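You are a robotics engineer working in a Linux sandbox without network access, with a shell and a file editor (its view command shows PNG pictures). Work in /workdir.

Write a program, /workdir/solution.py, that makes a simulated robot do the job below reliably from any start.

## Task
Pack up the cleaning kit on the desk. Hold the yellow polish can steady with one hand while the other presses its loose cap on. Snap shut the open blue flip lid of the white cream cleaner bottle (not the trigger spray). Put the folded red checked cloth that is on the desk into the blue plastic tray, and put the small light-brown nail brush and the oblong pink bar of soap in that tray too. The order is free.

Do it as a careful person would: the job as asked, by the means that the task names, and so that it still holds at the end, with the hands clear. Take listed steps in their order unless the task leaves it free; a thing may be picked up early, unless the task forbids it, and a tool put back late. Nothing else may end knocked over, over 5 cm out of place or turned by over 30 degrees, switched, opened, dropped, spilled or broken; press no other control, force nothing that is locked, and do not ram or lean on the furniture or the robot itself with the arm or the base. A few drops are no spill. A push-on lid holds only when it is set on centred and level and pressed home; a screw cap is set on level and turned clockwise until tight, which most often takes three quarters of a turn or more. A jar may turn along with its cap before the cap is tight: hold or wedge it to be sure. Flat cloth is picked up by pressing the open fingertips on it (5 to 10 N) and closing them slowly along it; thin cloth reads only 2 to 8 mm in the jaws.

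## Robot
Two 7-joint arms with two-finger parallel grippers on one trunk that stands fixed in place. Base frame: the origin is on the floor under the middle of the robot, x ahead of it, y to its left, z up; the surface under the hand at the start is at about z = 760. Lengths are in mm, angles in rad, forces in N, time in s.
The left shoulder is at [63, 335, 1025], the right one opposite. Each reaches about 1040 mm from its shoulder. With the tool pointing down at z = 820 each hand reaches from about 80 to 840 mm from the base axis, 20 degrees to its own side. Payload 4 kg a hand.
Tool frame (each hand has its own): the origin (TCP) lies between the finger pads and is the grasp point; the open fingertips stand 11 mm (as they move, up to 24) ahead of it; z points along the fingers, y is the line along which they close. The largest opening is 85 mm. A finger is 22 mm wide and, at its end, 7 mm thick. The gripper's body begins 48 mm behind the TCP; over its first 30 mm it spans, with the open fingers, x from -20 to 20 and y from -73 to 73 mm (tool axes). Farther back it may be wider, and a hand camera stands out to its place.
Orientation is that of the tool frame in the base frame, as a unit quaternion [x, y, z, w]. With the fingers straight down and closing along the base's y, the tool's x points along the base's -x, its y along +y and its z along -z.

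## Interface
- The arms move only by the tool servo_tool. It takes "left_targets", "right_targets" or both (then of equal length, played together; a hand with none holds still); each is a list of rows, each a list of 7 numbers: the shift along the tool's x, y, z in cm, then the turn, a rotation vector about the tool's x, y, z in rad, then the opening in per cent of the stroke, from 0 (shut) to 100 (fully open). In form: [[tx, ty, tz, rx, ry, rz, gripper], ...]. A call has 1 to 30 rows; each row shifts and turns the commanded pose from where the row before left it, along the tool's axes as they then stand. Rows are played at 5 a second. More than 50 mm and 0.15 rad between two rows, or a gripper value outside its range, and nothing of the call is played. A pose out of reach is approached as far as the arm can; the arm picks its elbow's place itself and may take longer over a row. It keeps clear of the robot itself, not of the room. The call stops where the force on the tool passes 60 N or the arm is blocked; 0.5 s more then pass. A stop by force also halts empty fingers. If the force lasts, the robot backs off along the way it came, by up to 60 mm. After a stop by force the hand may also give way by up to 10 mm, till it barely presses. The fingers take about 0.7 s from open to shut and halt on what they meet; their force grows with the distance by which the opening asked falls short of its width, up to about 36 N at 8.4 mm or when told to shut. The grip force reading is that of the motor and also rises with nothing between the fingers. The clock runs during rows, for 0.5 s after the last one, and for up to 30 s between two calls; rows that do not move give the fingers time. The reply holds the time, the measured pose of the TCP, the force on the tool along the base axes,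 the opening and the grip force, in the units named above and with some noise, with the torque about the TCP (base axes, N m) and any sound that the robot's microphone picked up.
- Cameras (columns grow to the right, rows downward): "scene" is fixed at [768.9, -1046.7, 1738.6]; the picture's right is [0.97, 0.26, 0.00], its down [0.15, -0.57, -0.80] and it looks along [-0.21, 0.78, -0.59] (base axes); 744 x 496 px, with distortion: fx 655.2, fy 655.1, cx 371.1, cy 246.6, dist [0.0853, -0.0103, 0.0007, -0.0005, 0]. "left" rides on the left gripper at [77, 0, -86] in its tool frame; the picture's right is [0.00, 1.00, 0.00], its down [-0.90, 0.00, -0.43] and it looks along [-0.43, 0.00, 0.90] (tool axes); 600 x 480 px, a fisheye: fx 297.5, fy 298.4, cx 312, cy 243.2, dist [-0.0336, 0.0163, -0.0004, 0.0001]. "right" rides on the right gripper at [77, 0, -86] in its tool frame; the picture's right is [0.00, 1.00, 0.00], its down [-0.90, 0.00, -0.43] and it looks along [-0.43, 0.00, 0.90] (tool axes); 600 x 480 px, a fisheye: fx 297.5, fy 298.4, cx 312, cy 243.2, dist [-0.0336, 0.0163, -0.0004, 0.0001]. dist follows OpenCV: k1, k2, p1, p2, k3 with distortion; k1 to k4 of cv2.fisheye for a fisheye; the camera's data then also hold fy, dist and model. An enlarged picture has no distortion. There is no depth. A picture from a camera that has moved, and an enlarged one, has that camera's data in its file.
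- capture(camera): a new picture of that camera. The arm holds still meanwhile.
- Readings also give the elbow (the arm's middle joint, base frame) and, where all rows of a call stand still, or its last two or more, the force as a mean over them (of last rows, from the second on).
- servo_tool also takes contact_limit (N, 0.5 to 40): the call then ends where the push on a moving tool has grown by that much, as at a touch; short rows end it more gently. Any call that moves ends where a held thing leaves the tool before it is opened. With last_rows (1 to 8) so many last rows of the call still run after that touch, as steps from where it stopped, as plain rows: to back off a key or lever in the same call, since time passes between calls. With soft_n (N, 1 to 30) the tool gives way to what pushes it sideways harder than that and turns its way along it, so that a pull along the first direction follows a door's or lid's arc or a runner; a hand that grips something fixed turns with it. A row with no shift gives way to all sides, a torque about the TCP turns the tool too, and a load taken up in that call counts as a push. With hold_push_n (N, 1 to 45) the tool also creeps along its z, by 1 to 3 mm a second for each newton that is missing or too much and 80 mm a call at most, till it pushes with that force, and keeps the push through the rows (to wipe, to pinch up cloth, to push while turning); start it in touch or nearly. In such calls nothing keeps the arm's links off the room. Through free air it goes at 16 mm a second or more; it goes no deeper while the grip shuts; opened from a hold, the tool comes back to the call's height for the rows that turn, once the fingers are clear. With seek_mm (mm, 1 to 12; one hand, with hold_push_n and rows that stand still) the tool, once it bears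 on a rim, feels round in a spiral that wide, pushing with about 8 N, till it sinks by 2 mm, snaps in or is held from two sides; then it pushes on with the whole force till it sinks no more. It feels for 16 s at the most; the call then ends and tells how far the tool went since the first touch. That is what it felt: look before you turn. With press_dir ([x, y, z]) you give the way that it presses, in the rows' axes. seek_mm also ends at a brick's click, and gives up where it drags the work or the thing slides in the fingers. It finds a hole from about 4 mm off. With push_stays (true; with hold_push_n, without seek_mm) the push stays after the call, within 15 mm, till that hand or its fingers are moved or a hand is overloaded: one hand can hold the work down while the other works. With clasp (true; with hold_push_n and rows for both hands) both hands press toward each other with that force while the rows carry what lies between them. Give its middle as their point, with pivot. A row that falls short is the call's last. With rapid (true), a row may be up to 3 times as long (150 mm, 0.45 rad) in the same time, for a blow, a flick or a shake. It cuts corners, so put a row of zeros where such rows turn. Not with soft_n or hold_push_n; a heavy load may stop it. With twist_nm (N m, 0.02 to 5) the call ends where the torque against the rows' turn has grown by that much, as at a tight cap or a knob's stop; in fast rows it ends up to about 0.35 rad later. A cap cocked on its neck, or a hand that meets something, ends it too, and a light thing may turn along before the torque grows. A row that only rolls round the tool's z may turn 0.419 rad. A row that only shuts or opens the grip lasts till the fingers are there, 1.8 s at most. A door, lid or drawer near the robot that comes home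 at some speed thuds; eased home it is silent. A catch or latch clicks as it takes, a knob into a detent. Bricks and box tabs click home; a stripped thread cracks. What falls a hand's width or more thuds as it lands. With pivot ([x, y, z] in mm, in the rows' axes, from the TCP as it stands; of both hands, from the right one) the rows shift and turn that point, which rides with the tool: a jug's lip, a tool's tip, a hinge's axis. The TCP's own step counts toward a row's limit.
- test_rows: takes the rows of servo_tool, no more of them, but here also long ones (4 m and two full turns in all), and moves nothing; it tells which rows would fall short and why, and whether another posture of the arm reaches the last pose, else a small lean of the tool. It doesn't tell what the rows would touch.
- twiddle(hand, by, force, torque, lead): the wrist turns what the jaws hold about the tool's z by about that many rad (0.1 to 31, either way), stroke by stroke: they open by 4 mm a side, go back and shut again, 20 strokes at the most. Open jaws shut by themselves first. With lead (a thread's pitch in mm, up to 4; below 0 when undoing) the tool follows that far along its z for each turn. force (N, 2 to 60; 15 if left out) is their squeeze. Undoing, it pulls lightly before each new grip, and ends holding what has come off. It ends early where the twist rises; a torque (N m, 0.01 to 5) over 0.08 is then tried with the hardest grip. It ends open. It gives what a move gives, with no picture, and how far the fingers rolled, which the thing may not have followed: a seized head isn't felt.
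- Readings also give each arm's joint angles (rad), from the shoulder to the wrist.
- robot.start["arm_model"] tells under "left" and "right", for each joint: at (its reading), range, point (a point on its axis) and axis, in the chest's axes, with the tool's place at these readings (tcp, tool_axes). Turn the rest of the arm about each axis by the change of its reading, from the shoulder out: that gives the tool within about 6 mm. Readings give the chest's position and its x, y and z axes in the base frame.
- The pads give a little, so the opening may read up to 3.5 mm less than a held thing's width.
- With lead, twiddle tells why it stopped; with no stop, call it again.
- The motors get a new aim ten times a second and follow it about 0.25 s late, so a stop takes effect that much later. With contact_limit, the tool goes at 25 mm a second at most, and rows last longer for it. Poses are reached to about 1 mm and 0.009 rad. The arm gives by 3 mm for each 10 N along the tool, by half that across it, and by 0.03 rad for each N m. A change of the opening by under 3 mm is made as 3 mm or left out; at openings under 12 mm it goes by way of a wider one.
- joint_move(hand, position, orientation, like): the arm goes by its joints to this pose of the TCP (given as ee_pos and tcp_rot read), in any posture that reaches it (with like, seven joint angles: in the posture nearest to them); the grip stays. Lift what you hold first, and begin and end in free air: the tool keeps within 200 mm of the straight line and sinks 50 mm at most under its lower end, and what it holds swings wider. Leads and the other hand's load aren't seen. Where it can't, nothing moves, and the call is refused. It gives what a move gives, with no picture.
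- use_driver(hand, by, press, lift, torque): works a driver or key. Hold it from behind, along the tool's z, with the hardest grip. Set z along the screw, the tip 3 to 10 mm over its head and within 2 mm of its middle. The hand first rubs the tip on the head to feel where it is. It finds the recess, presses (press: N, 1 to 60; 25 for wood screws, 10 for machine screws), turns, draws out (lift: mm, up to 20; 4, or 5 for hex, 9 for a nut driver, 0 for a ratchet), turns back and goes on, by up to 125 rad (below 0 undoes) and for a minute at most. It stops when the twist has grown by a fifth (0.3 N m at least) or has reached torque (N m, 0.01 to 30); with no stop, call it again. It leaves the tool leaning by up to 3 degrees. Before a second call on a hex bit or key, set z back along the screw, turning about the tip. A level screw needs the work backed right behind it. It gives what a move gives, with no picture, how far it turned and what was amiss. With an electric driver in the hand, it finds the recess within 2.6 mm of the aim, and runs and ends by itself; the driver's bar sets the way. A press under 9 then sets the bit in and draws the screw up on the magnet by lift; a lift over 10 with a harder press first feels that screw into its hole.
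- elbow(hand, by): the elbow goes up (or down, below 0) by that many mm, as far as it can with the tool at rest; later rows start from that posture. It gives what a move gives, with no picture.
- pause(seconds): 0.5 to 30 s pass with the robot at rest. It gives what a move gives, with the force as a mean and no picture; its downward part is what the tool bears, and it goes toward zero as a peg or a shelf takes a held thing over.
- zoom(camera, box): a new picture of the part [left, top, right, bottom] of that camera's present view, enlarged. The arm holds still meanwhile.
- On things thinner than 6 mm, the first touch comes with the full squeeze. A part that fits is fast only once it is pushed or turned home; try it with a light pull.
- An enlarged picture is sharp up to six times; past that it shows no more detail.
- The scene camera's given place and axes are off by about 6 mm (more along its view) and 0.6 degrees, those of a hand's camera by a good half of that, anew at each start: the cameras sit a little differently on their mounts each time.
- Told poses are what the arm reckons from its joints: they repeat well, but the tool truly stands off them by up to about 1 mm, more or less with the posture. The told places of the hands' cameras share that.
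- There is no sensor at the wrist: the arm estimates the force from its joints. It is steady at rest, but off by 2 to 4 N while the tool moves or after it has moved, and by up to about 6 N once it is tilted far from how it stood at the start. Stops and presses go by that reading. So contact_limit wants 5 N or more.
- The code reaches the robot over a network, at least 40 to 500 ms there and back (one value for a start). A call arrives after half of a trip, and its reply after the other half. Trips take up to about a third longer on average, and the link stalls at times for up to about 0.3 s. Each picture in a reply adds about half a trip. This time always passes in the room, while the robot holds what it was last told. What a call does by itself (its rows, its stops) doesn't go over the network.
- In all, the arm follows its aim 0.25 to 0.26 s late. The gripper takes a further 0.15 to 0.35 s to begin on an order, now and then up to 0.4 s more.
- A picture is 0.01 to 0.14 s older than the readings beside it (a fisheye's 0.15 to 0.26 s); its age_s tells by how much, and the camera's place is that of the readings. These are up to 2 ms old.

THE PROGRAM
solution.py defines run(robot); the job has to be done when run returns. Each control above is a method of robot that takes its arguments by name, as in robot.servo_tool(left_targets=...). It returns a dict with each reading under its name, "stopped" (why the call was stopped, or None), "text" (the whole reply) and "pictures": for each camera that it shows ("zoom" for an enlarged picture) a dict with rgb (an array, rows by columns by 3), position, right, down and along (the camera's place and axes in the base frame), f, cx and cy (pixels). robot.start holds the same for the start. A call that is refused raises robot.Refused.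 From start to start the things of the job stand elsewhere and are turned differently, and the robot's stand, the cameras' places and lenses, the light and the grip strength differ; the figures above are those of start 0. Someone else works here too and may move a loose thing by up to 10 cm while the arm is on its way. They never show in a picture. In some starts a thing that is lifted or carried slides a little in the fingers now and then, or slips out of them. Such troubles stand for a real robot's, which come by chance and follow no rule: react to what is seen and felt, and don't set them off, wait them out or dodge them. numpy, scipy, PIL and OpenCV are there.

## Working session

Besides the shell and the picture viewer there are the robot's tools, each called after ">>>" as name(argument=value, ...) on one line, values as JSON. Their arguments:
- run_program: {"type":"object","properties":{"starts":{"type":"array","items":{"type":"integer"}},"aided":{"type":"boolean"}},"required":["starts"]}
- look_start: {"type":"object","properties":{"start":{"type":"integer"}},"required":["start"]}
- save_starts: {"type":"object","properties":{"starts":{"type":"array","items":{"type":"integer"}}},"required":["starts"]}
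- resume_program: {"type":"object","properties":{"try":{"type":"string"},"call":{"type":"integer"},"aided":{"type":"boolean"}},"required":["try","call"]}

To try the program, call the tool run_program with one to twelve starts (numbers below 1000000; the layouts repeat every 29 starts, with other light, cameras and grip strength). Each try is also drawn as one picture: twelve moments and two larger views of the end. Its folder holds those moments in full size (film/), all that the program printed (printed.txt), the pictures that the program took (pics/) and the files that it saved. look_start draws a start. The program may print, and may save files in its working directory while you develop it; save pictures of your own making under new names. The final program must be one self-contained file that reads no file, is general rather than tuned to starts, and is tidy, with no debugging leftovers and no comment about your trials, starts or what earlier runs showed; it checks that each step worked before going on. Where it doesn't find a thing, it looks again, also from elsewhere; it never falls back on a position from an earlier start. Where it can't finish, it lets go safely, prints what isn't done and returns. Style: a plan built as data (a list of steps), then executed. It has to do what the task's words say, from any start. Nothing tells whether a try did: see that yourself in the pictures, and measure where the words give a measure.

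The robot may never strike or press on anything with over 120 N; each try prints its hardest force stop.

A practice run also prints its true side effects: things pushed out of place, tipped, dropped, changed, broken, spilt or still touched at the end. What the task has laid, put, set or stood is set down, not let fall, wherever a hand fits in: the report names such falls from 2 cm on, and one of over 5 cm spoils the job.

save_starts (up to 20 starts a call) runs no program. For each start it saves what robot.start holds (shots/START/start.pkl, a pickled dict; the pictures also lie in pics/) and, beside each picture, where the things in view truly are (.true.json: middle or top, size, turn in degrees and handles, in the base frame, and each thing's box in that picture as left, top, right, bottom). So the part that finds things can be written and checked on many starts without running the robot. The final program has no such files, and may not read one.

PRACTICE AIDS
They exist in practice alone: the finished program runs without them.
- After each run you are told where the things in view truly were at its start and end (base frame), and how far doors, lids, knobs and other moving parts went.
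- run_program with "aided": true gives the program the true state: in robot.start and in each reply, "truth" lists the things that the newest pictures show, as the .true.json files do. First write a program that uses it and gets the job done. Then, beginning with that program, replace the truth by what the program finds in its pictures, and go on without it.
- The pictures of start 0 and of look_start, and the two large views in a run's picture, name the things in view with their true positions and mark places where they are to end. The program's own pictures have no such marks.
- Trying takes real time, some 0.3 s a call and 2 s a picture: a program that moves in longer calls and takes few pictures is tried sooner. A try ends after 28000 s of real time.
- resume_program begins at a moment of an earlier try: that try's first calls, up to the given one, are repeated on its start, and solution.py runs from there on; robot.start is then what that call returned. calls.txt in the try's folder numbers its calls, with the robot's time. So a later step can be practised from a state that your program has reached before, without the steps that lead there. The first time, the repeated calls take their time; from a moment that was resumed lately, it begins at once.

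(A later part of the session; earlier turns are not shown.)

```bash
cd /workdir && cat dev/p5_desk.py
```

```text
# --------------------------------------------------------------------------- what is known, and getting about

ALOFT = DESK + 370                      # high enough over everything for a hand to swing freely


def station(x, y, heading, pitch):
    return Pose(np.array([x, y, ALOFT]), facing(rad(heading), rad(pitch)))


RESTS = {DOWN: {"left": station(540, 480, -5, 14), "right": station(540, -480, 5, 14)},
         LEVEL: {"left": station(700, 380, 4, 88), "right": station(700, -380, -4, 88)}}
LOOKOUTS = [("right", station(440, -340, 5, 36)), ("left", station(440, 120, -5, 36)),
            ("left", station(640, 300, 0, 28)), ("right", station(640, -140, 5, 28))]
MORE_LOOKOUTS = [("right", station(400, -200, 20, 8)), ("left", station(400, 260, -20, 8)),
                 ("right", station(730, -300, 10, 32)), ("left", station(730, 90, -15, 36))]
KINDS = ("can", "cap", "bottle", "tray", "cloth", "soap", "brush")
# Balls (x, y, z, radius) round a thing that hangs in the fingers, in its own axes.
FILLINGS = {"soap": [(x, y, 15, 19) for x in (-26, 0, 26) for y in (-12, 12)],
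            "brush": [(x, 0, 18, 23) for x in (-30, -10, 10, 30)],
            "cap": [(0, 0, 26, 37)], "can": [(0, 0, z, 31) for z in (31, 65, 100, 135, 168)],
            "cloth": [(0, 0, -20, 55), (-50, 0, -55, 55), (50, 0, -55, 55)]}


def filling(thing, grasp):
    """The balls round a thing, in the axes of the tool that takes it."""
    balls = np.array(FILLINGS[thing.kind], float)
    return np.column_stack([(thing.shaped(balls[:, :3]) - grasp.p) @ grasp.R, balls[:, 3]])


def ways_out(side, pose):
    """Poses round and above one, turned as it is or squarely away from the shoulder."""
    ahead, across, rise, square = grid([60, 0, -80, -160], [-110, 0, 110], [0, 25, 65, 130, 200, 280], [False, True])
    points = pose.p + np.column_stack([ahead, across, rise]) @ spin(2, bearing(side, pose.p)).T
    squared = facing(bearing(side, points), max(pose.attitude()[1], rad(25)))
    return Pose(points, np.where(square[:, None, None], squared, pose.R))


class Desk:
    """The arms, the things as last seen, and the ways between them."""

    def __init__(self, robot):
        self.robot = robot
        self.arms = {side: Arm(robot, side) for side in SIDES}
        self.things = {}
        self.unsure = set(KINDS)        # the things whose places call for a fresh look
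        self.handled = set()            # the things that have been lifted, and so may have fallen over
        self.clutter = None
        self.fastened = set()           # the things whose lid or cap was heard and seen to be home
        self.can_home = None            # where the can stood before it was first shifted

    def other(self, arm):
        return next(each for each in self.arms.values() if each is not arm)

    # ---- seeing

    def look(self, arm):
        picture = self.robot.capture(camera=arm.side)["pictures"][arm.side]
        if arm.mount is None:
            view = View(picture)
            arm.tint, arm.mount = view.tint, mount_error(view, arm.pose)
        return View(picture, arm.tint, np.vstack([each.balls() for each in self.arms.values()]), arm.pose.R @ arm.mount)

    def note(self, kind, views, near=None):
        """Find a thing in the views and keep its place; returns it, or None.  It takes more than one
        view to tell which way up a thing has fallen."""
        others = [each for each in self.things.values() if each.kind != kind]
        thing = find(kind, views, others, near, fallen=kind in self.handled and len(views) > 1)
        if thing:
            self.things[kind] = thing
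            self.unsure.discard(kind)
        return thing

    def sight(self, kind, views):
        """The thing, found anew round where it was."""
        thing = self.note(kind, views, self.things[kind])
        if not thing:
            raise Trouble(f"the {kind} is not where it was")
        return thing

    def confirm(self, arm, kind, tolerance):
        """Make sure by one look that a thing is still where several views showed it."""
        before = self.things[kind]
        if np.linalg.norm(self.sight(kind, [self.look(arm)]).foot - before.foot) > tolerance:
            raise Moved(f"the {kind} is not quite where it was")
        self.things[kind] = before

    def tour(self, lookouts):
        views = []
        for side, pose in lookouts:
            self.travel(self.arms[side], pose)
            views.append(self.look(self.arms[side]))
        return views

    def inspect(self, arm, kind):
        """The thing, found anew from three sides and from as near as is safe."""
        thing = self.things[kind]
        top = thing.foot + thing.size[2] * UP
        pitch, turn, depth = grid(rad([12, 27, 42]), rad([0, -30, 30]), [100, 150, 200, 260, 330])
        R = facing(bearing(arm.side, top) + turn, pitch)
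        views = []
        for across in (115, 0, -115):
            poses = Pose(top + R @ [-55, across, 0], R).backed(depth[:, None])
            cost = self.rate(arm.side, [poses], STROKE, other=self.other(arm).balls(), least=25)
            pose, = cheapest(zip(cost + depth / 50 + pitch + np.abs(turn), poses), f"the {kind} can't be seen from near")
            views += self.tour([(arm.side, pose)])
        return self.sight(kind, views)

    def survey(self, wanted):
        """Look over the whole desk and take stock, from further places where a wanted thing stays hidden."""
        views = self.tour(LOOKOUTS)
        for kind in KINDS[2:] if "can" in self.fastened else KINDS:
            self.note(kind, views, self.things.get(kind))
        missing = [kind for kind in wanted if kind in self.unsure]
        more = self.tour(MORE_LOOKOUTS) if missing else []
        for kind in missing:
            if not self.note(kind, views + more):
                self.note(kind, more)
        self.clutter = self.clutter or Clutter(views, self.things.values())

    def locate(self, kinds):
        if self.unsure.intersection(kinds):
            for arm in self.arms.values():
                self.park(arm)
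            self.survey(kinds)
        for kind in self.unsure.intersection(kinds):
            raise Trouble(f"the {kind} is nowhere to be seen")
        for kind in self.handled.intersection(kinds):
            arm = self.nearer_arm(kind)
            self.park(self.other(arm))
            self.inspect(arm, kind)

    # ---- judging poses

    def clearance(self, balls, skip=(), other=None):
        """For each set of balls, its least gap to the things, the clutter and the other arm's balls."""
        centres, radii = balls[..., :3], balls[..., 3]
        gaps = [distance(thing, centres) for kind, thing in self.things.items() if kind not in skip]
        gaps.append(radii + 20 + 10 * (centres[..., 2] - radii - DESK))   # fingertips may all but touch the desk
        if self.clutter:
            gaps.append(self.clutter.distance(centres))
        if other is not None:
            gaps.append((cdist(centres.reshape(-1, 3), other[:, :3]) - other[:, 3]).min(axis=1).reshape(radii.shape) - 8)
        return (np.min(gaps, axis=0) - radii).min(axis=-1)

    def rate(self, side, stages, opening, skip=(), other=None, wrist=DOWN, least=6):
        """A cost for each candidate, whose poses are given stage by stage; endless for those that won't do."""
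        cost = np.max([strain(side, poses, wrist) for poses in stages], axis=0)
        fit = np.isfinite(cost)
        if fit.any():
            gap = np.min([self.clearance(arm_balls(side, poses[fit], opening), skip, other) for poses in stages], axis=0)
            cost[fit] += np.where(gap < least, np.inf, (np.maximum(28 - gap, 0) / 12) ** 2)
        return cost

    # ---- getting about

    def route(self, arm, goal):
        """A short clear way to a pose, as a list of corners: one near its start, one near its end, and the end."""
        other = self.other(arm).balls()

        def gaps_at(poses):
            return self.clearance(arm_balls(arm.side, poses, min(arm.width, STROKE), arm.load), other=other)

        def length(start, end):
            far, angle = start.gap(end)
            return np.maximum(far, 250 * angle)

        def toll(start, end, count):
            poses = start.toward(end, count)
            _, joints, far = posture(arm.side, poses)
            gaps = gaps_at(poses)
            sound = ((in_reach(joints, far, 0) & (gaps > least))[1:] & (np.abs(np.diff(joints, axis=0)).max(axis=-1) < 0.6))
            risk = np.maximum(3.5 - gaps / 10, 0) ** 2 + (arm.load is not None) * ((poses.p[..., 2] - DESK) / 120) ** 2
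            return np.where(sound.all(axis=0), length(start, end) * (1 + risk.mean(axis=0)), np.inf)

        least = min(8, gaps_at(arm.pose[None])[0] - 2, gaps_at(goal[None])[0] - 2)
        outs, ins = ways_out(arm.side, arm.pose), ways_out(arm.side, goal)
        i, j = grid(np.arange(len(outs.p)), np.arange(len(ins.p)))
        ends = toll(arm.pose[None], outs, 14)[i] + toll(goal[None], ins, 14)[j]
        bound = ends + length(outs[i], ins[j])
        order = np.argsort(bound)[:np.isfinite(bound).sum()]
        best, lowest = None, np.inf
        for batch in np.array_split(order, len(order) // 30 + 1):
            if not len(batch) or bound[batch[0]] > 0.85 * lowest:
                break
            cost = ends[batch] + toll(outs[i[batch]], ins[j[batch]], 32)
            if cost.min() < lowest:
                best, lowest = batch[np.argmin(cost)], cost.min()
        if best is None:
            raise Trouble(f"there is no clear way for the {arm.side} hand")
        return outs[i[best]], ins[j[best]], goal

    def travel(self, arm, goal):
        """Take a hand to a pose; the wrist changes its bend high up at the hand's resting place."""
        now, then = (DOWN if posture(arm.side, pose)[1][5] > 0 else LEVEL for pose in (arm.pose, goal))
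        if now != then:
            self.travel(arm, RESTS[now][arm.side])
            arm.swing(RESTS[then][arm.side])
        if max(arm.pose.gap(goal)[0], 100 * arm.pose.gap(goal)[1]) > 2:
            arm.move(*self.route(arm, goal), step=35 if arm.load is None else 25)
        if goal.p[2] >= ALOFT and np.abs(arm.joints - posture(arm.side, goal)[1]).max() > 0.4:
            arm.swing(goal)

    def park(self, arm):
        self.travel(arm, RESTS[DOWN][arm.side])

    def nearer_arm(self, kind):
        return min(self.arms.values(), key=lambda arm: np.linalg.norm(self.things[kind].foot - shoulder(arm.side)))

    def close_in(self, arm, kind, grasp, distances):
        """Go up to a grasp along the fingers, looking from each distance; returns the grasp as it came to be."""
        self.travel(arm, grasp.backed(distances[0]))
        for back in (*distances[1:], 0):
            before, view = self.things[kind], self.look(arm)
            after = self.sight(kind, [view])
            if kind == "can":
                after.foot[:2] = yellow_edge(view, (before.foot + after.foot) / 2 + BAND[1] * UP, begins=False)[:2]
            turn = wrapped(after.yaw - before.yaw, math.pi) if kind in ("soap", "brush") or after.tipped else 0.0
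            grasp = Pose(after.foot + spin(2, turn) @ (grasp.p - before.foot), spin(2, turn) @ grasp.R)
            gap = self.clearance(arm_balls(arm.side, grasp[None], arm.asked), (kind,), self.other(arm).balls())[0]
            if np.linalg.norm(after.foot - before.foot) > 20 or abs(turn) > 0.3 or gap < 1:
                raise Moved(f"the {kind} is not quite where it was")
            arm.creep(grasp.backed(back))
        return grasp
```

```bash
cd /workdir && cat dev/p6_skills.py
```

```text
# --------------------------------------------------------------------------- taking and setting down

HELD_WIDTHS = {"soap": (25, 63), "brush": (29, 41), "cap": (49, 60), "can": (52, 61), "cloth": (1.5, 40)}
PRESSES = (12, 20, 28, 36, 45, 54)
OPENINGS = {"soap": STROKE, "brush": 72}


def approach(grasps, farthest=90):
    return [grasps, grasps.backed(farthest / 2), grasps.backed(farthest)]


def holds(arm, kind):
    low, high = HELD_WIDTHS[kind]
    return low < arm.width < high


def check_hold(arm, kind):
    if not holds(arm, kind):
        raise Trouble(f"the {kind} is not in the {arm.side} hand, whose jaws read {arm.width:.0f} mm")


def lift(desk, arm, thing, height):
    """Raise the thing that the jaws have shut on, and check that it comes along."""
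    check_hold(arm, thing.kind)
    arm.held, arm.load, arm.source = thing.kind, filling(thing, arm.pose), arm.pose
    del desk.things[thing.kind]
    desk.unsure.add(thing.kind)
    desk.handled.add(thing.kind)
    arm.move(arm.pose.raised(height), step=15)
    check_hold(arm, thing.kind)


def lower_to_touch(arm, height):
    """Sink until something bears the load, expected with the TCP at this height.  A touch that
    comes early counts only if it comes again."""
    for _ in range(4):
        top = arm.pose.p[2]
        touched = arm.sink(max(top - height, 0) + 10, 6, step=3)
        if not touched or arm.pose.p[2] < height + 3 or top - arm.pose.p[2] < 3:
            return touched
    return True


def release(arm, opening):
    arm.grip(opening)
    arm.held = arm.load = None


def press_home(arm, forces):
    """Press down harder and harder until something is heard to snap; tells whether it was."""
    down = -UP @ arm.pose.R
    for force in forces:
        if arm.sounds:
            break
        if force <= MOST_PUSH:
            arm.play([arm.row()] * 6, hold_push_n=force, press_dir=down.tolist())
        else:
            step = down * force * GIVE / 8
            arm.play([arm.row(step)] * 8 + [arm.row()] * 3 + [arm.row(-step)] * 8)
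    return bool(arm.sounds)


def tip_on(point, R, lead=0.0):
    """Poses that put the lowest edge of the shut fingertips on a point; lead picks a place along that edge."""
    edge = np.stack([-11 * np.tanh(30 * R[..., 2, 0]), lead + 0 * R[..., 2, 0], fingertip(0) + 0 * R[..., 2, 0]], axis=-1)
    return Pose(point - (R @ edge[..., None])[..., 0], R)


def touch_top(desk, thing, shift=0.0):
    """Let shut fingertips down on a thing's top, with room to shift them; returns the arm, and whether they met it."""
    pitch, heading, aside = grid(rad([0, 15, 30, 45]), rad(np.arange(0, 360, 15)), [0, -9, 9])
    tops = tip_on(thing.placed(np.column_stack([0 * aside, aside, thing.size[2] + 0 * aside])), facing(heading, pitch))

    def options():
        for side, arm in desk.arms.items():
            cost = desk.rate(side, [tops.raised(60), tops, tops.shifted(shift)], 0, (thing.kind,), least=2)
            cost += desk.rate(side, [tops.raised(60)], STROKE) + pitch + np.abs(aside) / 6
            yield cost.min(), arm, tops[np.argmin(cost)]

    arm, top = cheapest([with_room(desk, options)], f"the {thing.kind} is out of reach")
    desk.park(desk.other(arm))
    desk.travel(arm, top.raised(60))
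    arm.grip(0)
    return arm, lower_to_touch(arm, top.p[2])


def hand_off(arm):
    arm.move(arm.pose.raised(65), step=15)
    arm.grip(STROKE)


def drag_clear(desk, kind):
    """Slide a thing that no grasp reaches out to where it has more room, by its top or, if that is open, by its rim."""
    thing = desk.things[kind]
    far, way = grid([30, 55, 80, 110], rad(np.arange(0, 360, 15)))
    shifts = far[:, None] * spin(2, way)[..., 0]
    balls = filling(thing, Pose(-8 * UP, np.eye(3)))
    gaps = desk.clearance(balls + np.linspace(0, np.column_stack([shifts, 0 * far]), 8)[:, :, None], (kind,))
    rolls = (np.abs(np.cos(way - thing.yaw)) > 0.55) & (kind == "cap" and thing.tipped > 0)
    clear = (gaps.min(axis=0) > min(gaps[0, 0] - 1, 5)) & (desk.clutter.edge_distance(thing.foot + shifts) > 70) & ~rolls
    cost = np.maximum(70 - gaps[-1], 0) / 5 + far / 50 + np.maximum(thing.foot[0] + shifts[:, 0] - 760, 0) / 15
    shift, = cheapest(zip(cost[clear], shifts[clear]), f"no grasp reaches the {kind}")
    arm, touched = touch_top(desk, thing, shift)
    pressing = {"hold_push_n": 7, "press_dir": (-UP @ arm.pose.R).tolist()}
    arm.follow([arm.pose.shifted(shift)], 6, **(pressing if touched else {"contact_limit": 10}))
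    hand_off(arm)
    desk.things[kind] = replace(thing, foot=thing.foot + shift)
    raise Moved(f"the {kind} had to be drawn out first")


def within_reach(desk, kind, planner):
    """The arm and the poses of a planner's best grasp on a thing; where there is none, the thing is drawn out for another try."""
    cost, *choice = with_room(desk, planner)
    if not np.isfinite(cost):
        desk.handled.add(kind)
        drag_clear(desk, kind)
    return choice


# --------------------------------------------------------------------------- the flip lid

def lid_stroke(bottle, R, angles):
    """Poses whose fingertips lie on the back of the lid when it stands open by these angles.  They
    work outward from its middle to its front as it comes down."""
    lead = -7 * np.sign(R[..., 1] @ bottle.axes[:, 0])
    levers = np.interp(angles, rad([0, 45]), [36, 29])
    return [tip_on(bottle.placed(HINGE + spin(1, angle) @ [-lever, 0, LID_TOP + 3]), R, lead)
            for angle, lever in zip(angles, levers)]


def shut_lid(desk):
    """Swing the lid over with the shut fingertips and press it until it clicks."""
    arm = desk.nearer_arm("bottle")
    desk.park(desk.other(arm))
    bottle = desk.inspect(arm, "bottle")
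    angles = np.linspace(min(max(bottle.lid + rad(32), rad(112)), rad(170)), 0, 12)
    R = facing(*grid(bottle.yaw + rad([90, -90]), rad([0, 15, 30])))
    stroke = lid_stroke(bottle, R, angles)
    cost = desk.rate(arm.side, [stroke[0].raised(55), stroke[0], stroke[-1]], 0, ("bottle",), desk.other(arm).balls())
    R, = cheapest(zip(cost + 2 * R[:, 2, 0], R), "the flip lid is out of reach")
    stroke = lid_stroke(bottle, R, angles)
    desk.travel(arm, stroke[0].raised(55))
    desk.confirm(arm, "bottle", 10)
    arm.grip(0)
    arm.creep(stroke[0])
    arm.sounds = ""
    arm.follow(stroke[1:], 3, contact_limit=15)
    clicked = arm.pose.gap(stroke[-1])[0] < 8 and press_home(arm, PRESSES)
    hand_off(arm)
    if desk.inspect(arm, "bottle").lid < rad(40) and clicked:
        desk.fastened.add("bottle")


# --------------------------------------------------------------------------- filling the tray

FLOOR = 3.0                             # the tray's floor stands this far over the desk
GATHERED = (170, 135, 42)               # size of the cloth once it has been pinched up and set down


def in_tray(desk, kind):
    if kind in desk.unsure or "tray" not in desk.things:
        return False
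    thing = desk.things[kind]
    return plan_distance(desk.things["tray"].local(thing.foot), TRAY_FLOOR, 12) < (-45 if kind == "cloth" else -5)


def berth(desk, side, thing, grasp, opening, near=None):
    """The best place in the tray for a thing that is taken by this grasp, if need be near an earlier
    choice: its cost, the tool's pose and the thing as it will lie."""
    tray = desk.things["tray"]
    heading, pitch = grasp.attitude()
    x, y, yaw = grid(np.arange(-102, 103, 12.0), np.arange(-80, 81, 10.0), tray.yaw + rad(np.arange(0, 360, 15)))
    feet = tray.placed(np.column_stack([x, y, np.full(len(x), FLOOR)]))
    edges = Pose(feet, spin(2, yaw)).carry(ring(*thing.size[:2], thing.corner, 10)[::2])
    room = -plan_distance(tray.local(edges), TRAY_FLOOR, 12).max(axis=1)
    x, y, yaw, feet, edges, room = (each[room > 0] for each in (x, y, yaw, feet, edges, room))
    poses = Pose(feet + spin(2, yaw - heading) @ (grasp.p - thing.foot), facing(yaw, pitch))
    cost = desk.rate(side, [poses, poses.raised(75)], opening, (thing.kind, "cloth"), least=4)
    cost += np.maximum(8 - room, 0) / 8 - np.abs(x) / 40 + (np.abs(y) / 30 if thing.kind == "cloth" else -np.abs(y) / 60)
    for kind in ("cloth", "soap", "brush"):
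        if kind != thing.kind and kind in desk.things:
            gap = distance(desk.things[kind], np.concatenate([edges, feet[:, None]], axis=1)).min(axis=1)
            cost += np.maximum(12 - gap, 0) / 3 + np.where((gap < 3) & ("cloth" not in (kind, thing.kind)), np.inf, 0)
    far, angle = (near or grasp).gap(poses)
    best = np.argmin(cost + (far / 100 + angle) * (1 if near else 0.1))
    return cost[best], poses[best], replace(thing, foot=feet[best], yaw=thing.yaw + yaw[best] - heading)


def carry_to_tray(desk, arm, thing, grasp, opening, height):
    """Bring the held thing to this height over its place in the tray; returns the pose to set it down at."""
    pose = None
    for _ in range(4):
        tray = desk.things["tray"]
        pose, laid = cheapest([berth(desk, arm.side, thing, grasp, opening, pose)], f"no room for the {thing.kind}")
        desk.travel(arm, pose.raised(height))
        check_hold(arm, thing.kind)
        seen = desk.sight("tray", [desk.look(each) for each in desk.arms.values()])
        if np.linalg.norm(seen.foot - tray.foot) < 8 and abs(wrapped(seen.yaw - tray.yaw, math.pi)) < 0.06:
            return pose, laid
    raise Trouble("the tray does not stay put")


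def leave_in_tray(desk, arm, laid, opening):
    """Let go, rise and see where the thing lies."""
    release(arm, opening)
    arm.move(arm.pose.raised(75), step=15)
    desk.things[laid.kind] = laid
    arm.grip(STROKE)
    desk.inspect(arm, laid.kind)


def cloth_pinch(desk):
    """The best arm and pinch: in the cloth's middle, or as near it as leaves the fingers room."""
    cloth = desk.things["cloth"]
    x, y, turn = grid(*[np.arange(-75, 76, 15)] * 2, rad(np.arange(0, 360, 15)))
    spots = np.column_stack([x, y, 45 + 0 * x])
    on = plan_distance(spots, np.divide(cloth.size[:2], 2), 40) < -22
    grasps = Pose(cloth.placed(spots[on]), facing(cloth.yaw + turn[on], 0))
    price = (np.hypot(x, y) / 15 + 2 * np.abs(np.sin(2 * turn)))[on]
    options = []
    for side, arm in desk.arms.items():
        cost = price + desk.rate(side, approach(grasps, 120) + [grasps.raised(-30)], STROKE, ("cloth",), least=15)
        options += zip(cost + np.linalg.norm(cloth.foot - shoulder(side)) / 200, itertools.repeat(arm), grasps)
    return cheapest(options, "the cloth is out of reach")


def pinch(arm):
    """Shut the fingers slowly while their tips bear on the cloth; where they lose it, press again and go on."""
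    for _ in range(6):
        arm.asked = min(arm.width, STROKE)
        arm.play([arm.row()] * 3, hold_push_n=8)
        rows = []
        for arm.asked in np.linspace(arm.asked, 0, int(arm.asked / 4) + 2)[1:]:
            rows.append(arm.row())
        if not arm.play(rows + rows[-1:] * 3, hold_push_n=8):
            return


def stow_cloth(desk):
    """Pinch the cloth up and let it down into one end of the tray."""
    arm, grasp = cloth_pinch(desk)
    hang = 170 + np.linalg.norm((grasp.p - desk.things["cloth"].foot)[:2])
    desk.park(desk.other(arm))
    desk.travel(arm, grasp.backed(130))
    for back in (50, 0):
        if "cloth" not in desk.handled:  # one look can't place a rumpled cloth
            desk.confirm(arm, "cloth", 40)
        arm.creep(grasp.backed(back))
    if not lower_to_touch(arm, DESK + 16):
        raise Trouble("the fingertips did not meet the cloth")
    pinch(arm)
    grasp = Pose(np.array([*arm.pose.p[:2], DESK + 34]), arm.pose.R)
    cloth = Thing("cloth", np.array([*arm.pose.p[:2], DESK]), grasp.attitude()[0], extent=GATHERED)
    lift(desk, arm, cloth, hang)
    pose, laid = carry_to_tray(desk, arm, cloth, grasp, 50, hang + 15)
    arm.follow([pose], 15, contact_limit=8)
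    check_hold(arm, "cloth")
    leave_in_tray(desk, arm, laid, 50)


def bar_grasps(desk, thing):
    """The best option (cost, arm, grasp) across an oblong thing, if there is any.  The jaws may stand
    askew to it: it turns to them as they shut."""
    width, height = thing.size[1], thing.size[2] - (15 if thing.kind == "soap" else 11)
    flip, skew, pitch, bank, slide = grid([0, 180], [-27, -18, -9, 0, 9, 18, 27], [0, 12, 24, 34, 44, 54], [-8, 0, 8], [-14, 0, 14])
    R = facing(thing.yaw + rad(flip + skew), rad(pitch), rad(bank))
    tips = np.array([(x, y, fingertip(width)) for x in (-10, 10) for y in (-width / 2 - 6, width / 2 + 6)])
    short = 2 - height - (R[:, 2] @ tips.T).min(axis=1)
    grasps = Pose(thing.placed(np.column_stack([slide, 0 * slide, height + 0 * slide])), R).backed((short / -R[:, 2, 2])[:, None])
    price = (skew / 18) ** 2 + np.abs(bank) / 5 + np.abs(slide) / 14 + (pitch / 55) ** 2
    options = []
    for side, arm in desk.arms.items():
        cost = price + desk.rate(side, approach(grasps) + [grasps.raised(45)], OPENINGS[thing.kind], (thing.kind,))
        for tilt in np.unique(pitch):
            best = np.argmin(np.where(pitch == tilt, cost, np.inf))
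            if pitch[best] == tilt:
                options.append((cost[best], arm, grasps[best]))
    for option in sorted(options, key=lambda option: option[0]):
        if np.isfinite(option[0]) and np.isfinite(berth(desk, option[1].side, thing, option[2], width + 14)[0]):
            return [option]
    return []


def stow_bar(desk, kind):
    """Take the soap or the brush and set it down on the tray's floor."""
    arm, grasp = within_reach(desk, kind, partial(bar_grasps, desk, desk.things[kind]))
    desk.park(desk.other(arm))
    arm.grip(OPENINGS[kind])
    grasp = desk.close_in(arm, kind, grasp, (90, 40))
    arm.grip(0)
    thing = desk.things[kind]
    thing = replace(thing, yaw=thing.yaw + wrapped(grasp.attitude()[0] - thing.yaw, math.pi))
    lift(desk, arm, thing, 45)
    opening = arm.width + 14
    pose, laid = carry_to_tray(desk, arm, thing, grasp, opening, 75)
    arm.follow([pose.raised(20)], 5, contact_limit=10)
    lower_to_touch(arm, pose.p[2])
    leave_in_tray(desk, arm, laid, opening)


# --------------------------------------------------------------------------- the can and its cap

CAN_GRIP, CAP_GRIP = 118.0, 34.0        # heights at which they are held, over their own undersides
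CAP_TURN = 30.0                         # and at which a fallen cap is, however it lies
CAP_SQUEEZE = 47.0                      # an opening that holds the thin cap without crushing it


def can_plan(desk, suits):
    """The arm and the grasp to hold the can by, and the least shift after which suits(arm, pose, can) holds."""
    can = desk.things["can"]
    options = []
    for side, arm in desk.arms.items():
        headings = bearing(side, can.foot) + rad(np.arange(-72, 73, 12))
        holds = turned_about(can.foot + CAN_GRIP * UP, facing(headings, rad(85)))
        costs = desk.rate(side, approach(holds, 120), STROKE, ("can",), wrist=LEVEL)
        for i in np.flatnonzero(np.isfinite(costs)):
            options.append((costs[i], arm, holds[i], np.zeros(3)))
            options += [(costs[i] + 3 + far / 50, arm, holds[i], spin(2, rad(way)) @ [far, 0, 0])
                        for far in (45, 90, 140, 200) for way in range(0, 360, 30)]
    best = (np.inf,)
    for cost, arm, hold, shift in sorted(options, key=lambda option: option[0]):
        if cost >= best[0]:
            break
        if can_way_is_clear(desk, arm, hold, shift):
            total = cost + suits(arm, hold.shifted(shift), replace(can, foot=can.foot + shift))
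            best = min(best, (total, arm, hold, shift), key=lambda option: option[0])
    return cheapest([best], "the can can't be held where it is needed")


def can_way_is_clear(desk, arm, hold, shift, least=12):
    """Whether the can may be carried by this shift, and the hand then be drawn back from it."""
    can = desk.things["can"]
    way = hold.toward(hold.shifted(shift), 9)
    gaps = desk.clearance(arm_balls(arm.side, way.raised(6), STROKE, filling(can, hold)), ("can",))
    return not shift.any() or (np.isfinite(strain(arm.side, way[1:], LEVEL)).all() and gaps.min() > min(least, gaps[0] - 1)
                               and desk.clutter.edge_distance(way.p)[-1] > 50 and retreat(desk, arm, way[-1]) >= 60)


def retreat(desk, arm, hold):
    """How far the open hand can back away from the can."""
    way = hold.toward(hold.backed(120), 9)
    clear = desk.clearance(arm_balls(arm.side, way, STROKE), ("can", "cap")) > 12
    return 15 * np.cumprod(clear[1:]).sum()


def take_can(desk, arm, hold):
    desk.park(desk.other(arm))
    desk.close_in(arm, "can", hold, (120, 60))
    arm.grip(0)
    check_hold(arm, "can")
    arm.held = "can"
    desk.things["can"] = Thing("can", np.array([*arm.pose.p[:2], DESK]))


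def carry_can(desk, arm, shift):
    """Carry the can just clear of the desk and stand it down again, still held."""
    if not shift.any():
        return
    start = arm.pose
    if desk.can_home is None:
        desk.can_home = desk.things["can"].foot
    arm.move(start.raised(7), start.raised(7).shifted(shift), step=10)
    desk.things["can"] = Thing("can", np.array([*arm.pose.p[:2], DESK]))
    lower_to_touch(arm, start.p[2])
    check_hold(arm, "can")


def leave_can(desk, arm):
    release(arm, STROKE)
    arm.move(arm.pose.backed(retreat(desk, arm, arm.pose)), step=15)


def with_room(desk, planner):
    """The cheapest of a planner's options (cost, arm, pose, ...), after standing the can aside if it is in the way."""
    def best():
        return min(planner(), key=lambda option: option[0], default=(np.inf,))

    choice = best()
    if choice[0] < 3 or "can" not in desk.things:
        return choice
    can = desk.things.pop("can")
    freer = best()
    desk.things["can"] = can
    if choice[0] <= freer[0] + 3:
        return choice
    balls = np.vstack([arm_balls(freer[1].side, pose, STROKE) for pose in approach(freer[2])])
    holder, hold, shift = can_plan(desk, lambda arm, pose, can: 0 if (distance(can, balls[:, :3]) - balls[:, 3]).min() > 30 else np.inf)
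    take_can(desk, holder, hold)
    carry_can(desk, holder, shift)
    leave_can(desk, holder)
    return best()


def cap_is_upright(desk):
    """Feel for the closed end on top of the cap."""
    cap = desk.things["cap"]
    if cap.tipped:
        return False
    arm, touched = touch_top(desk, cap)
    hand_off(arm)
    return touched


def free_spot(desk, side, pitches):
    """The cost and the place of the best spot for the cap, with a heading from which it can be taken at both pitches."""
    cap = desk.things["cap"]
    spots = level(DESK + CAP_TURN, (420, 860), (-400, 420), 40).reshape(-1, 3)
    room = desk.clearance(np.column_stack([spots, np.zeros(len(spots))])[:, None], ("cap",))
    spots = spots[(room > 75) & (desk.clutter.edge_distance(spots) > 90)]
    index, heading = grid(np.arange(len(spots)), rad(np.arange(0, 360, 20)))
    stages = [stage for pitch in pitches for stage in approach(Pose(spots[index], facing(heading, pitch)))]
    cost = desk.rate(side, stages, STROKE, ("cap",)) + np.linalg.norm(spots[index] - cap.foot, axis=1) / 200
    return min(zip(cost, spots[index], heading), key=lambda option: option[0], default=(np.inf, None, None))


def cap_turns(desk, closed):
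    """Options (cost, arm, grasp, last pose) for a quarter turn: the end toward the camera rises as the pitch grows."""
    cap = desk.things["cap"]
    headings = rad(np.arange(0, 360, 9))
    skew = np.abs(wrapped(headings - cap.yaw - math.pi / 2, math.pi)) * cap.tipped
    for (side, arm), pitches in itertools.product(desk.arms.items(), rad([(-45, 30), (-30, 45), (-15, 58)])):
        spot_cost, spot, heading = free_spot(desk, side, pitches)
        for first, second in (pitches, pitches[::-1]) if np.isfinite(spot_cost) else ():
            grasps = turned_about(cap.foot + CAP_TURN * UP, facing(headings, first))
            cost = spot_cost + desk.rate(side, approach(grasps) + [grasps.raised(45)], STROKE, ("cap",)) + (skew / 0.3) ** 2
            wrong_way = closed is not None and np.cos(headings - closed) * (second - first) < 0
            cost[(skew > 0.5) | wrong_way] = np.inf
            yield cost.min(), arm, grasps[np.argmin(cost)], Pose(spot, facing(heading, second))


def turn_cap(desk, closed):
    """Turn the cap by a quarter and set it down on a free spot.  Takes and returns the heading of a
    lying cap's closed end, where that is known."""
    stood = not desk.things["cap"].tipped
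    arm, grasp, goal = within_reach(desk, "cap", partial(cap_turns, desk, closed))
    desk.park(desk.other(arm))
    desk.close_in(arm, "cap", grasp, (90, 45))
    arm.grip(CAP_SQUEEZE)
    lift(desk, arm, desk.things["cap"], 45)
    desk.travel(arm, goal.raised(45))
    lower_to_touch(arm, goal.p[2] + 3)
    check_hold(arm, "cap")
    release(arm, STROKE)
    arm.move(arm.pose.backed(90), step=15)
    heading, pitch = goal.attitude()
    desk.things["cap"] = Thing("cap", goal.p - CAP_TURN * UP, heading + math.pi / 2, tipped=int(stood))
    lies = desk.inspect(arm, "cap").tipped and stood
    return heading + math.pi * (pitch < grasp.attitude()[1]) if lies else None


def right_cap(desk):
    """Stand a cap that may have fallen over on its rim again."""
    closed = None
    for _ in range(5):
        if cap_is_upright(desk):
            return
        closed = turn_cap(desk, closed)
    raise Trouble("the cap can't be stood on its rim")


def capping(desk, side, can, holder_balls):
    """The cost of the best way to cap the held can, the grasp on the cap and the pose that seats it."""
    heading, pitch = np.meshgrid(rad(np.arange(0, 360, 15)), rad([0, 12, 22, 31, 39, 46]))
    R = facing(heading.ravel(), pitch.ravel())
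    picks = turned_about(desk.things["cap"].foot + CAP_GRIP * UP, R)
    seats = picks.shifted(can.foot + CAP_SEAT * UP - desk.things["cap"].foot)
    seat_cost = desk.rate(side, [seats, seats.raised(55)], STROKE, ("cap", "can"), holder_balls).reshape(pitch.shape)
    if not np.isfinite(seat_cost).any():
        return np.inf, None, None
    can_balls = np.column_stack([can.foot + np.array(FILLINGS["can"])[:, :3], np.array(FILLINGS["can"])[:, 3] - 6])
    pick_cost = desk.rate(side, approach(picks) + [picks.raised(45)], STROKE, ("cap", "can"),
                          np.vstack([holder_balls, can_balls])).reshape(pitch.shape)
    total = pick_cost.min(axis=1) + seat_cost.min(axis=1) + (pitch[:, 0] / rad(40)) ** 2
    row = np.argmin(total)
    pick, seat = (row * pitch.shape[1] + np.argmin(cost[row]) for cost in (pick_cost, seat_cost))
    return total[row], picks[pick], seats[seat]


def centre_cap(desk, holder, capper):
    """Steer the cap over the can by the holding hand's camera; returns how far it has to sink."""
    hang = -CAP_GRIP * UP
    for _ in range(5):
        check_hold(capper, "cap")
        view = desk.look(holder)
        seat = yellow_edge(view, desk.things["can"].foot + BAND[1] * UP, begins=False) + (CAP_SEAT - BAND[1]) * UP
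        hang = yellow_edge(view, capper.pose.p + hang, begins=True) - capper.pose.p
        way = seat - capper.pose.p - hang
        if np.linalg.norm(way[:2]) < 1.6:
            return -way[2]
        capper.move(capper.pose.shifted(way * [1, 1, 0]), step=5)
    raise Trouble("the cap can't be centred over the can")


def set_cap_on(desk, holder, capper, seat):
    """Let the held cap down over the can's dome until it sits on its seat."""
    desk.travel(capper, seat.raised(55))
    for _ in range(3):
        capper.move(Pose(np.array([*capper.pose.p[:2], seat.p[2] + 37]), seat.R), step=8)
        seated = capper.pose.p[2] - centre_cap(desk, holder, capper)
        capper.sounds = ""
        if lower_to_touch(capper, seated) and capper.pose.p[2] < seated + 6:
            return check_hold(capper, "cap")
    capper.move(capper.pose.raised(40), step=8)
    raise Trouble("the cap does not sit down on the can")


def press_cap(desk, capper):
    """Press the cap by its sides and, if that is not enough, on its top.  If it won't snap on, take it off again."""
    seated, load = capper.pose, capper.load
    snapped = press_home(capper, PRESSES[:2])
    release(capper, STROKE)
    capper.move(seated.raised(55), step=12)
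    if not snapped:
        capper.grip(0)
        top = tip_on(desk.things["can"].foot + (CAP_SEAT + SIZES["cap"][2]) * UP, seated.R)
        capper.move(top.raised(15), step=10)
        snapped = lower_to_touch(capper, top.p[2]) and press_home(capper, PRESSES[1:])
        capper.move(top.raised(40), step=12)
        capper.grip(STROKE)
    if not snapped:
        capper.creep(seated)
        capper.grip(CAP_SQUEEZE)
        capper.held, capper.load = "cap", load
        capper.move(seated.raised(55), step=8)
        raise Trouble("the cap did not snap on")


def cap_can(desk):
    """Hold the can with one hand; with the other set the cap on and press it home."""
    if "cap" in desk.handled:
        right_cap(desk)
    holder, hold, shift = can_plan(
        desk, lambda arm, pose, can: capping(desk, desk.other(arm).side, can, arm_balls(arm.side, pose, 57))[0])
    capper = desk.other(holder)
    take_can(desk, holder, hold)
    carry_can(desk, holder, shift)
    can = desk.things["can"]
    grasp, seat = cheapest([capping(desk, capper.side, can, holder.balls())], "the cap can't be brought to the can")
    desk.close_in(capper, "cap", grasp, (90, 45))
    capper.grip(CAP_SQUEEZE)
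    lift(desk, capper, desk.things["cap"], 45)
    set_cap_on(desk, holder, capper, seat)
    press_cap(desk, capper)
    desk.fastened.add("can")
    desk.park(capper)
    if desk.can_home is not None:
        shifts = np.linspace(desk.can_home - can.foot, 0, 8)
        carry_can(desk, holder, next(each for each in shifts if can_way_is_clear(desk, holder, holder.pose, each, 3)))
    desk.things["cap"] = Thing("cap", desk.things["can"].foot + CAP_SEAT * UP)
    leave_can(desk, holder)


# --------------------------------------------------------------------------- the job

def get_ready(desk):
    """Turn both hands' cameras toward the desk and take stock of it."""
    for side, pose in LOOKOUTS[:2]:
        desk.arms[side].swing(pose)
    desk.survey(KINDS)


def put_back(desk, arm):
    """Bring the held thing over the place it was taken from."""
    desk.travel(arm, arm.source.raised(170 if arm.held == "cloth" else 45))


def let_go(desk, arm):
    """After trouble: set down whatever is held, and open the jaws clear of it."""
    if arm.held == "can":
        leave_can(desk, arm)
    if arm.held and holds(arm, arm.held):
        attempt(desk, put_back, arm)
    if arm.held and holds(arm, arm.held):
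        lower_to_touch(arm, arm.source.p[2])
        release(arm, arm.width + 20)
        arm.move(arm.pose.raised(70), step=15)
    release(arm, STROKE)


@dataclass
class Step:
    what: str
    needs: tuple                        # the things whose places it has to know
    do: callable
    done: callable


def stowing(kind, name, do):
    return Step(f"put the {name} in the tray", (kind, "tray"), do, partial(in_tray, kind=kind))


PLAN = [
    Step("look over the desk", (), get_ready, lambda desk: desk.clutter is not None),
    Step("snap the flip lid shut", ("bottle",), shut_lid, lambda desk: "bottle" in desk.fastened),
    stowing("cloth", "cloth", stow_cloth),
    stowing("soap", "soap", partial(stow_bar, kind="soap")),
    stowing("brush", "nail brush", partial(stow_bar, kind="brush")),
    Step("press the cap on the can", ("can", "cap"), cap_can, lambda desk: "can" in desk.fastened),
]
ROUNDS, TRIES = 2, 4


def attempt(desk, action, subject):
    """Returns the trouble that the action ran into, if any."""
    try:
        return action(desk, subject)
    except (Trouble, desk.robot.Refused) as trouble:
        print(trouble)
        return trouble


def carry_out(desk, step):
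    desk.locate(step.needs)
    if not step.done(desk):
        step.do(desk)


def run(robot):
    desk = Desk(robot)
    for step in PLAN * ROUNDS:
        for _ in range(TRIES):
            trouble = None if step.done(desk) else attempt(desk, carry_out, step)
            if trouble:
                desk.unsure.update(() if isinstance(trouble, Moved) else step.needs)
                for arm in sorted(desk.arms.values(), key=lambda each: each.held == "can"):
                    attempt(desk, let_go, arm)
    for arm in desk.arms.values():
        attempt(desk, Desk.park, arm)
    undone = [step.what for step in PLAN if not step.done(desk)]
    print("Not done: " + "; ".join(undone) if undone else "All done.")
```

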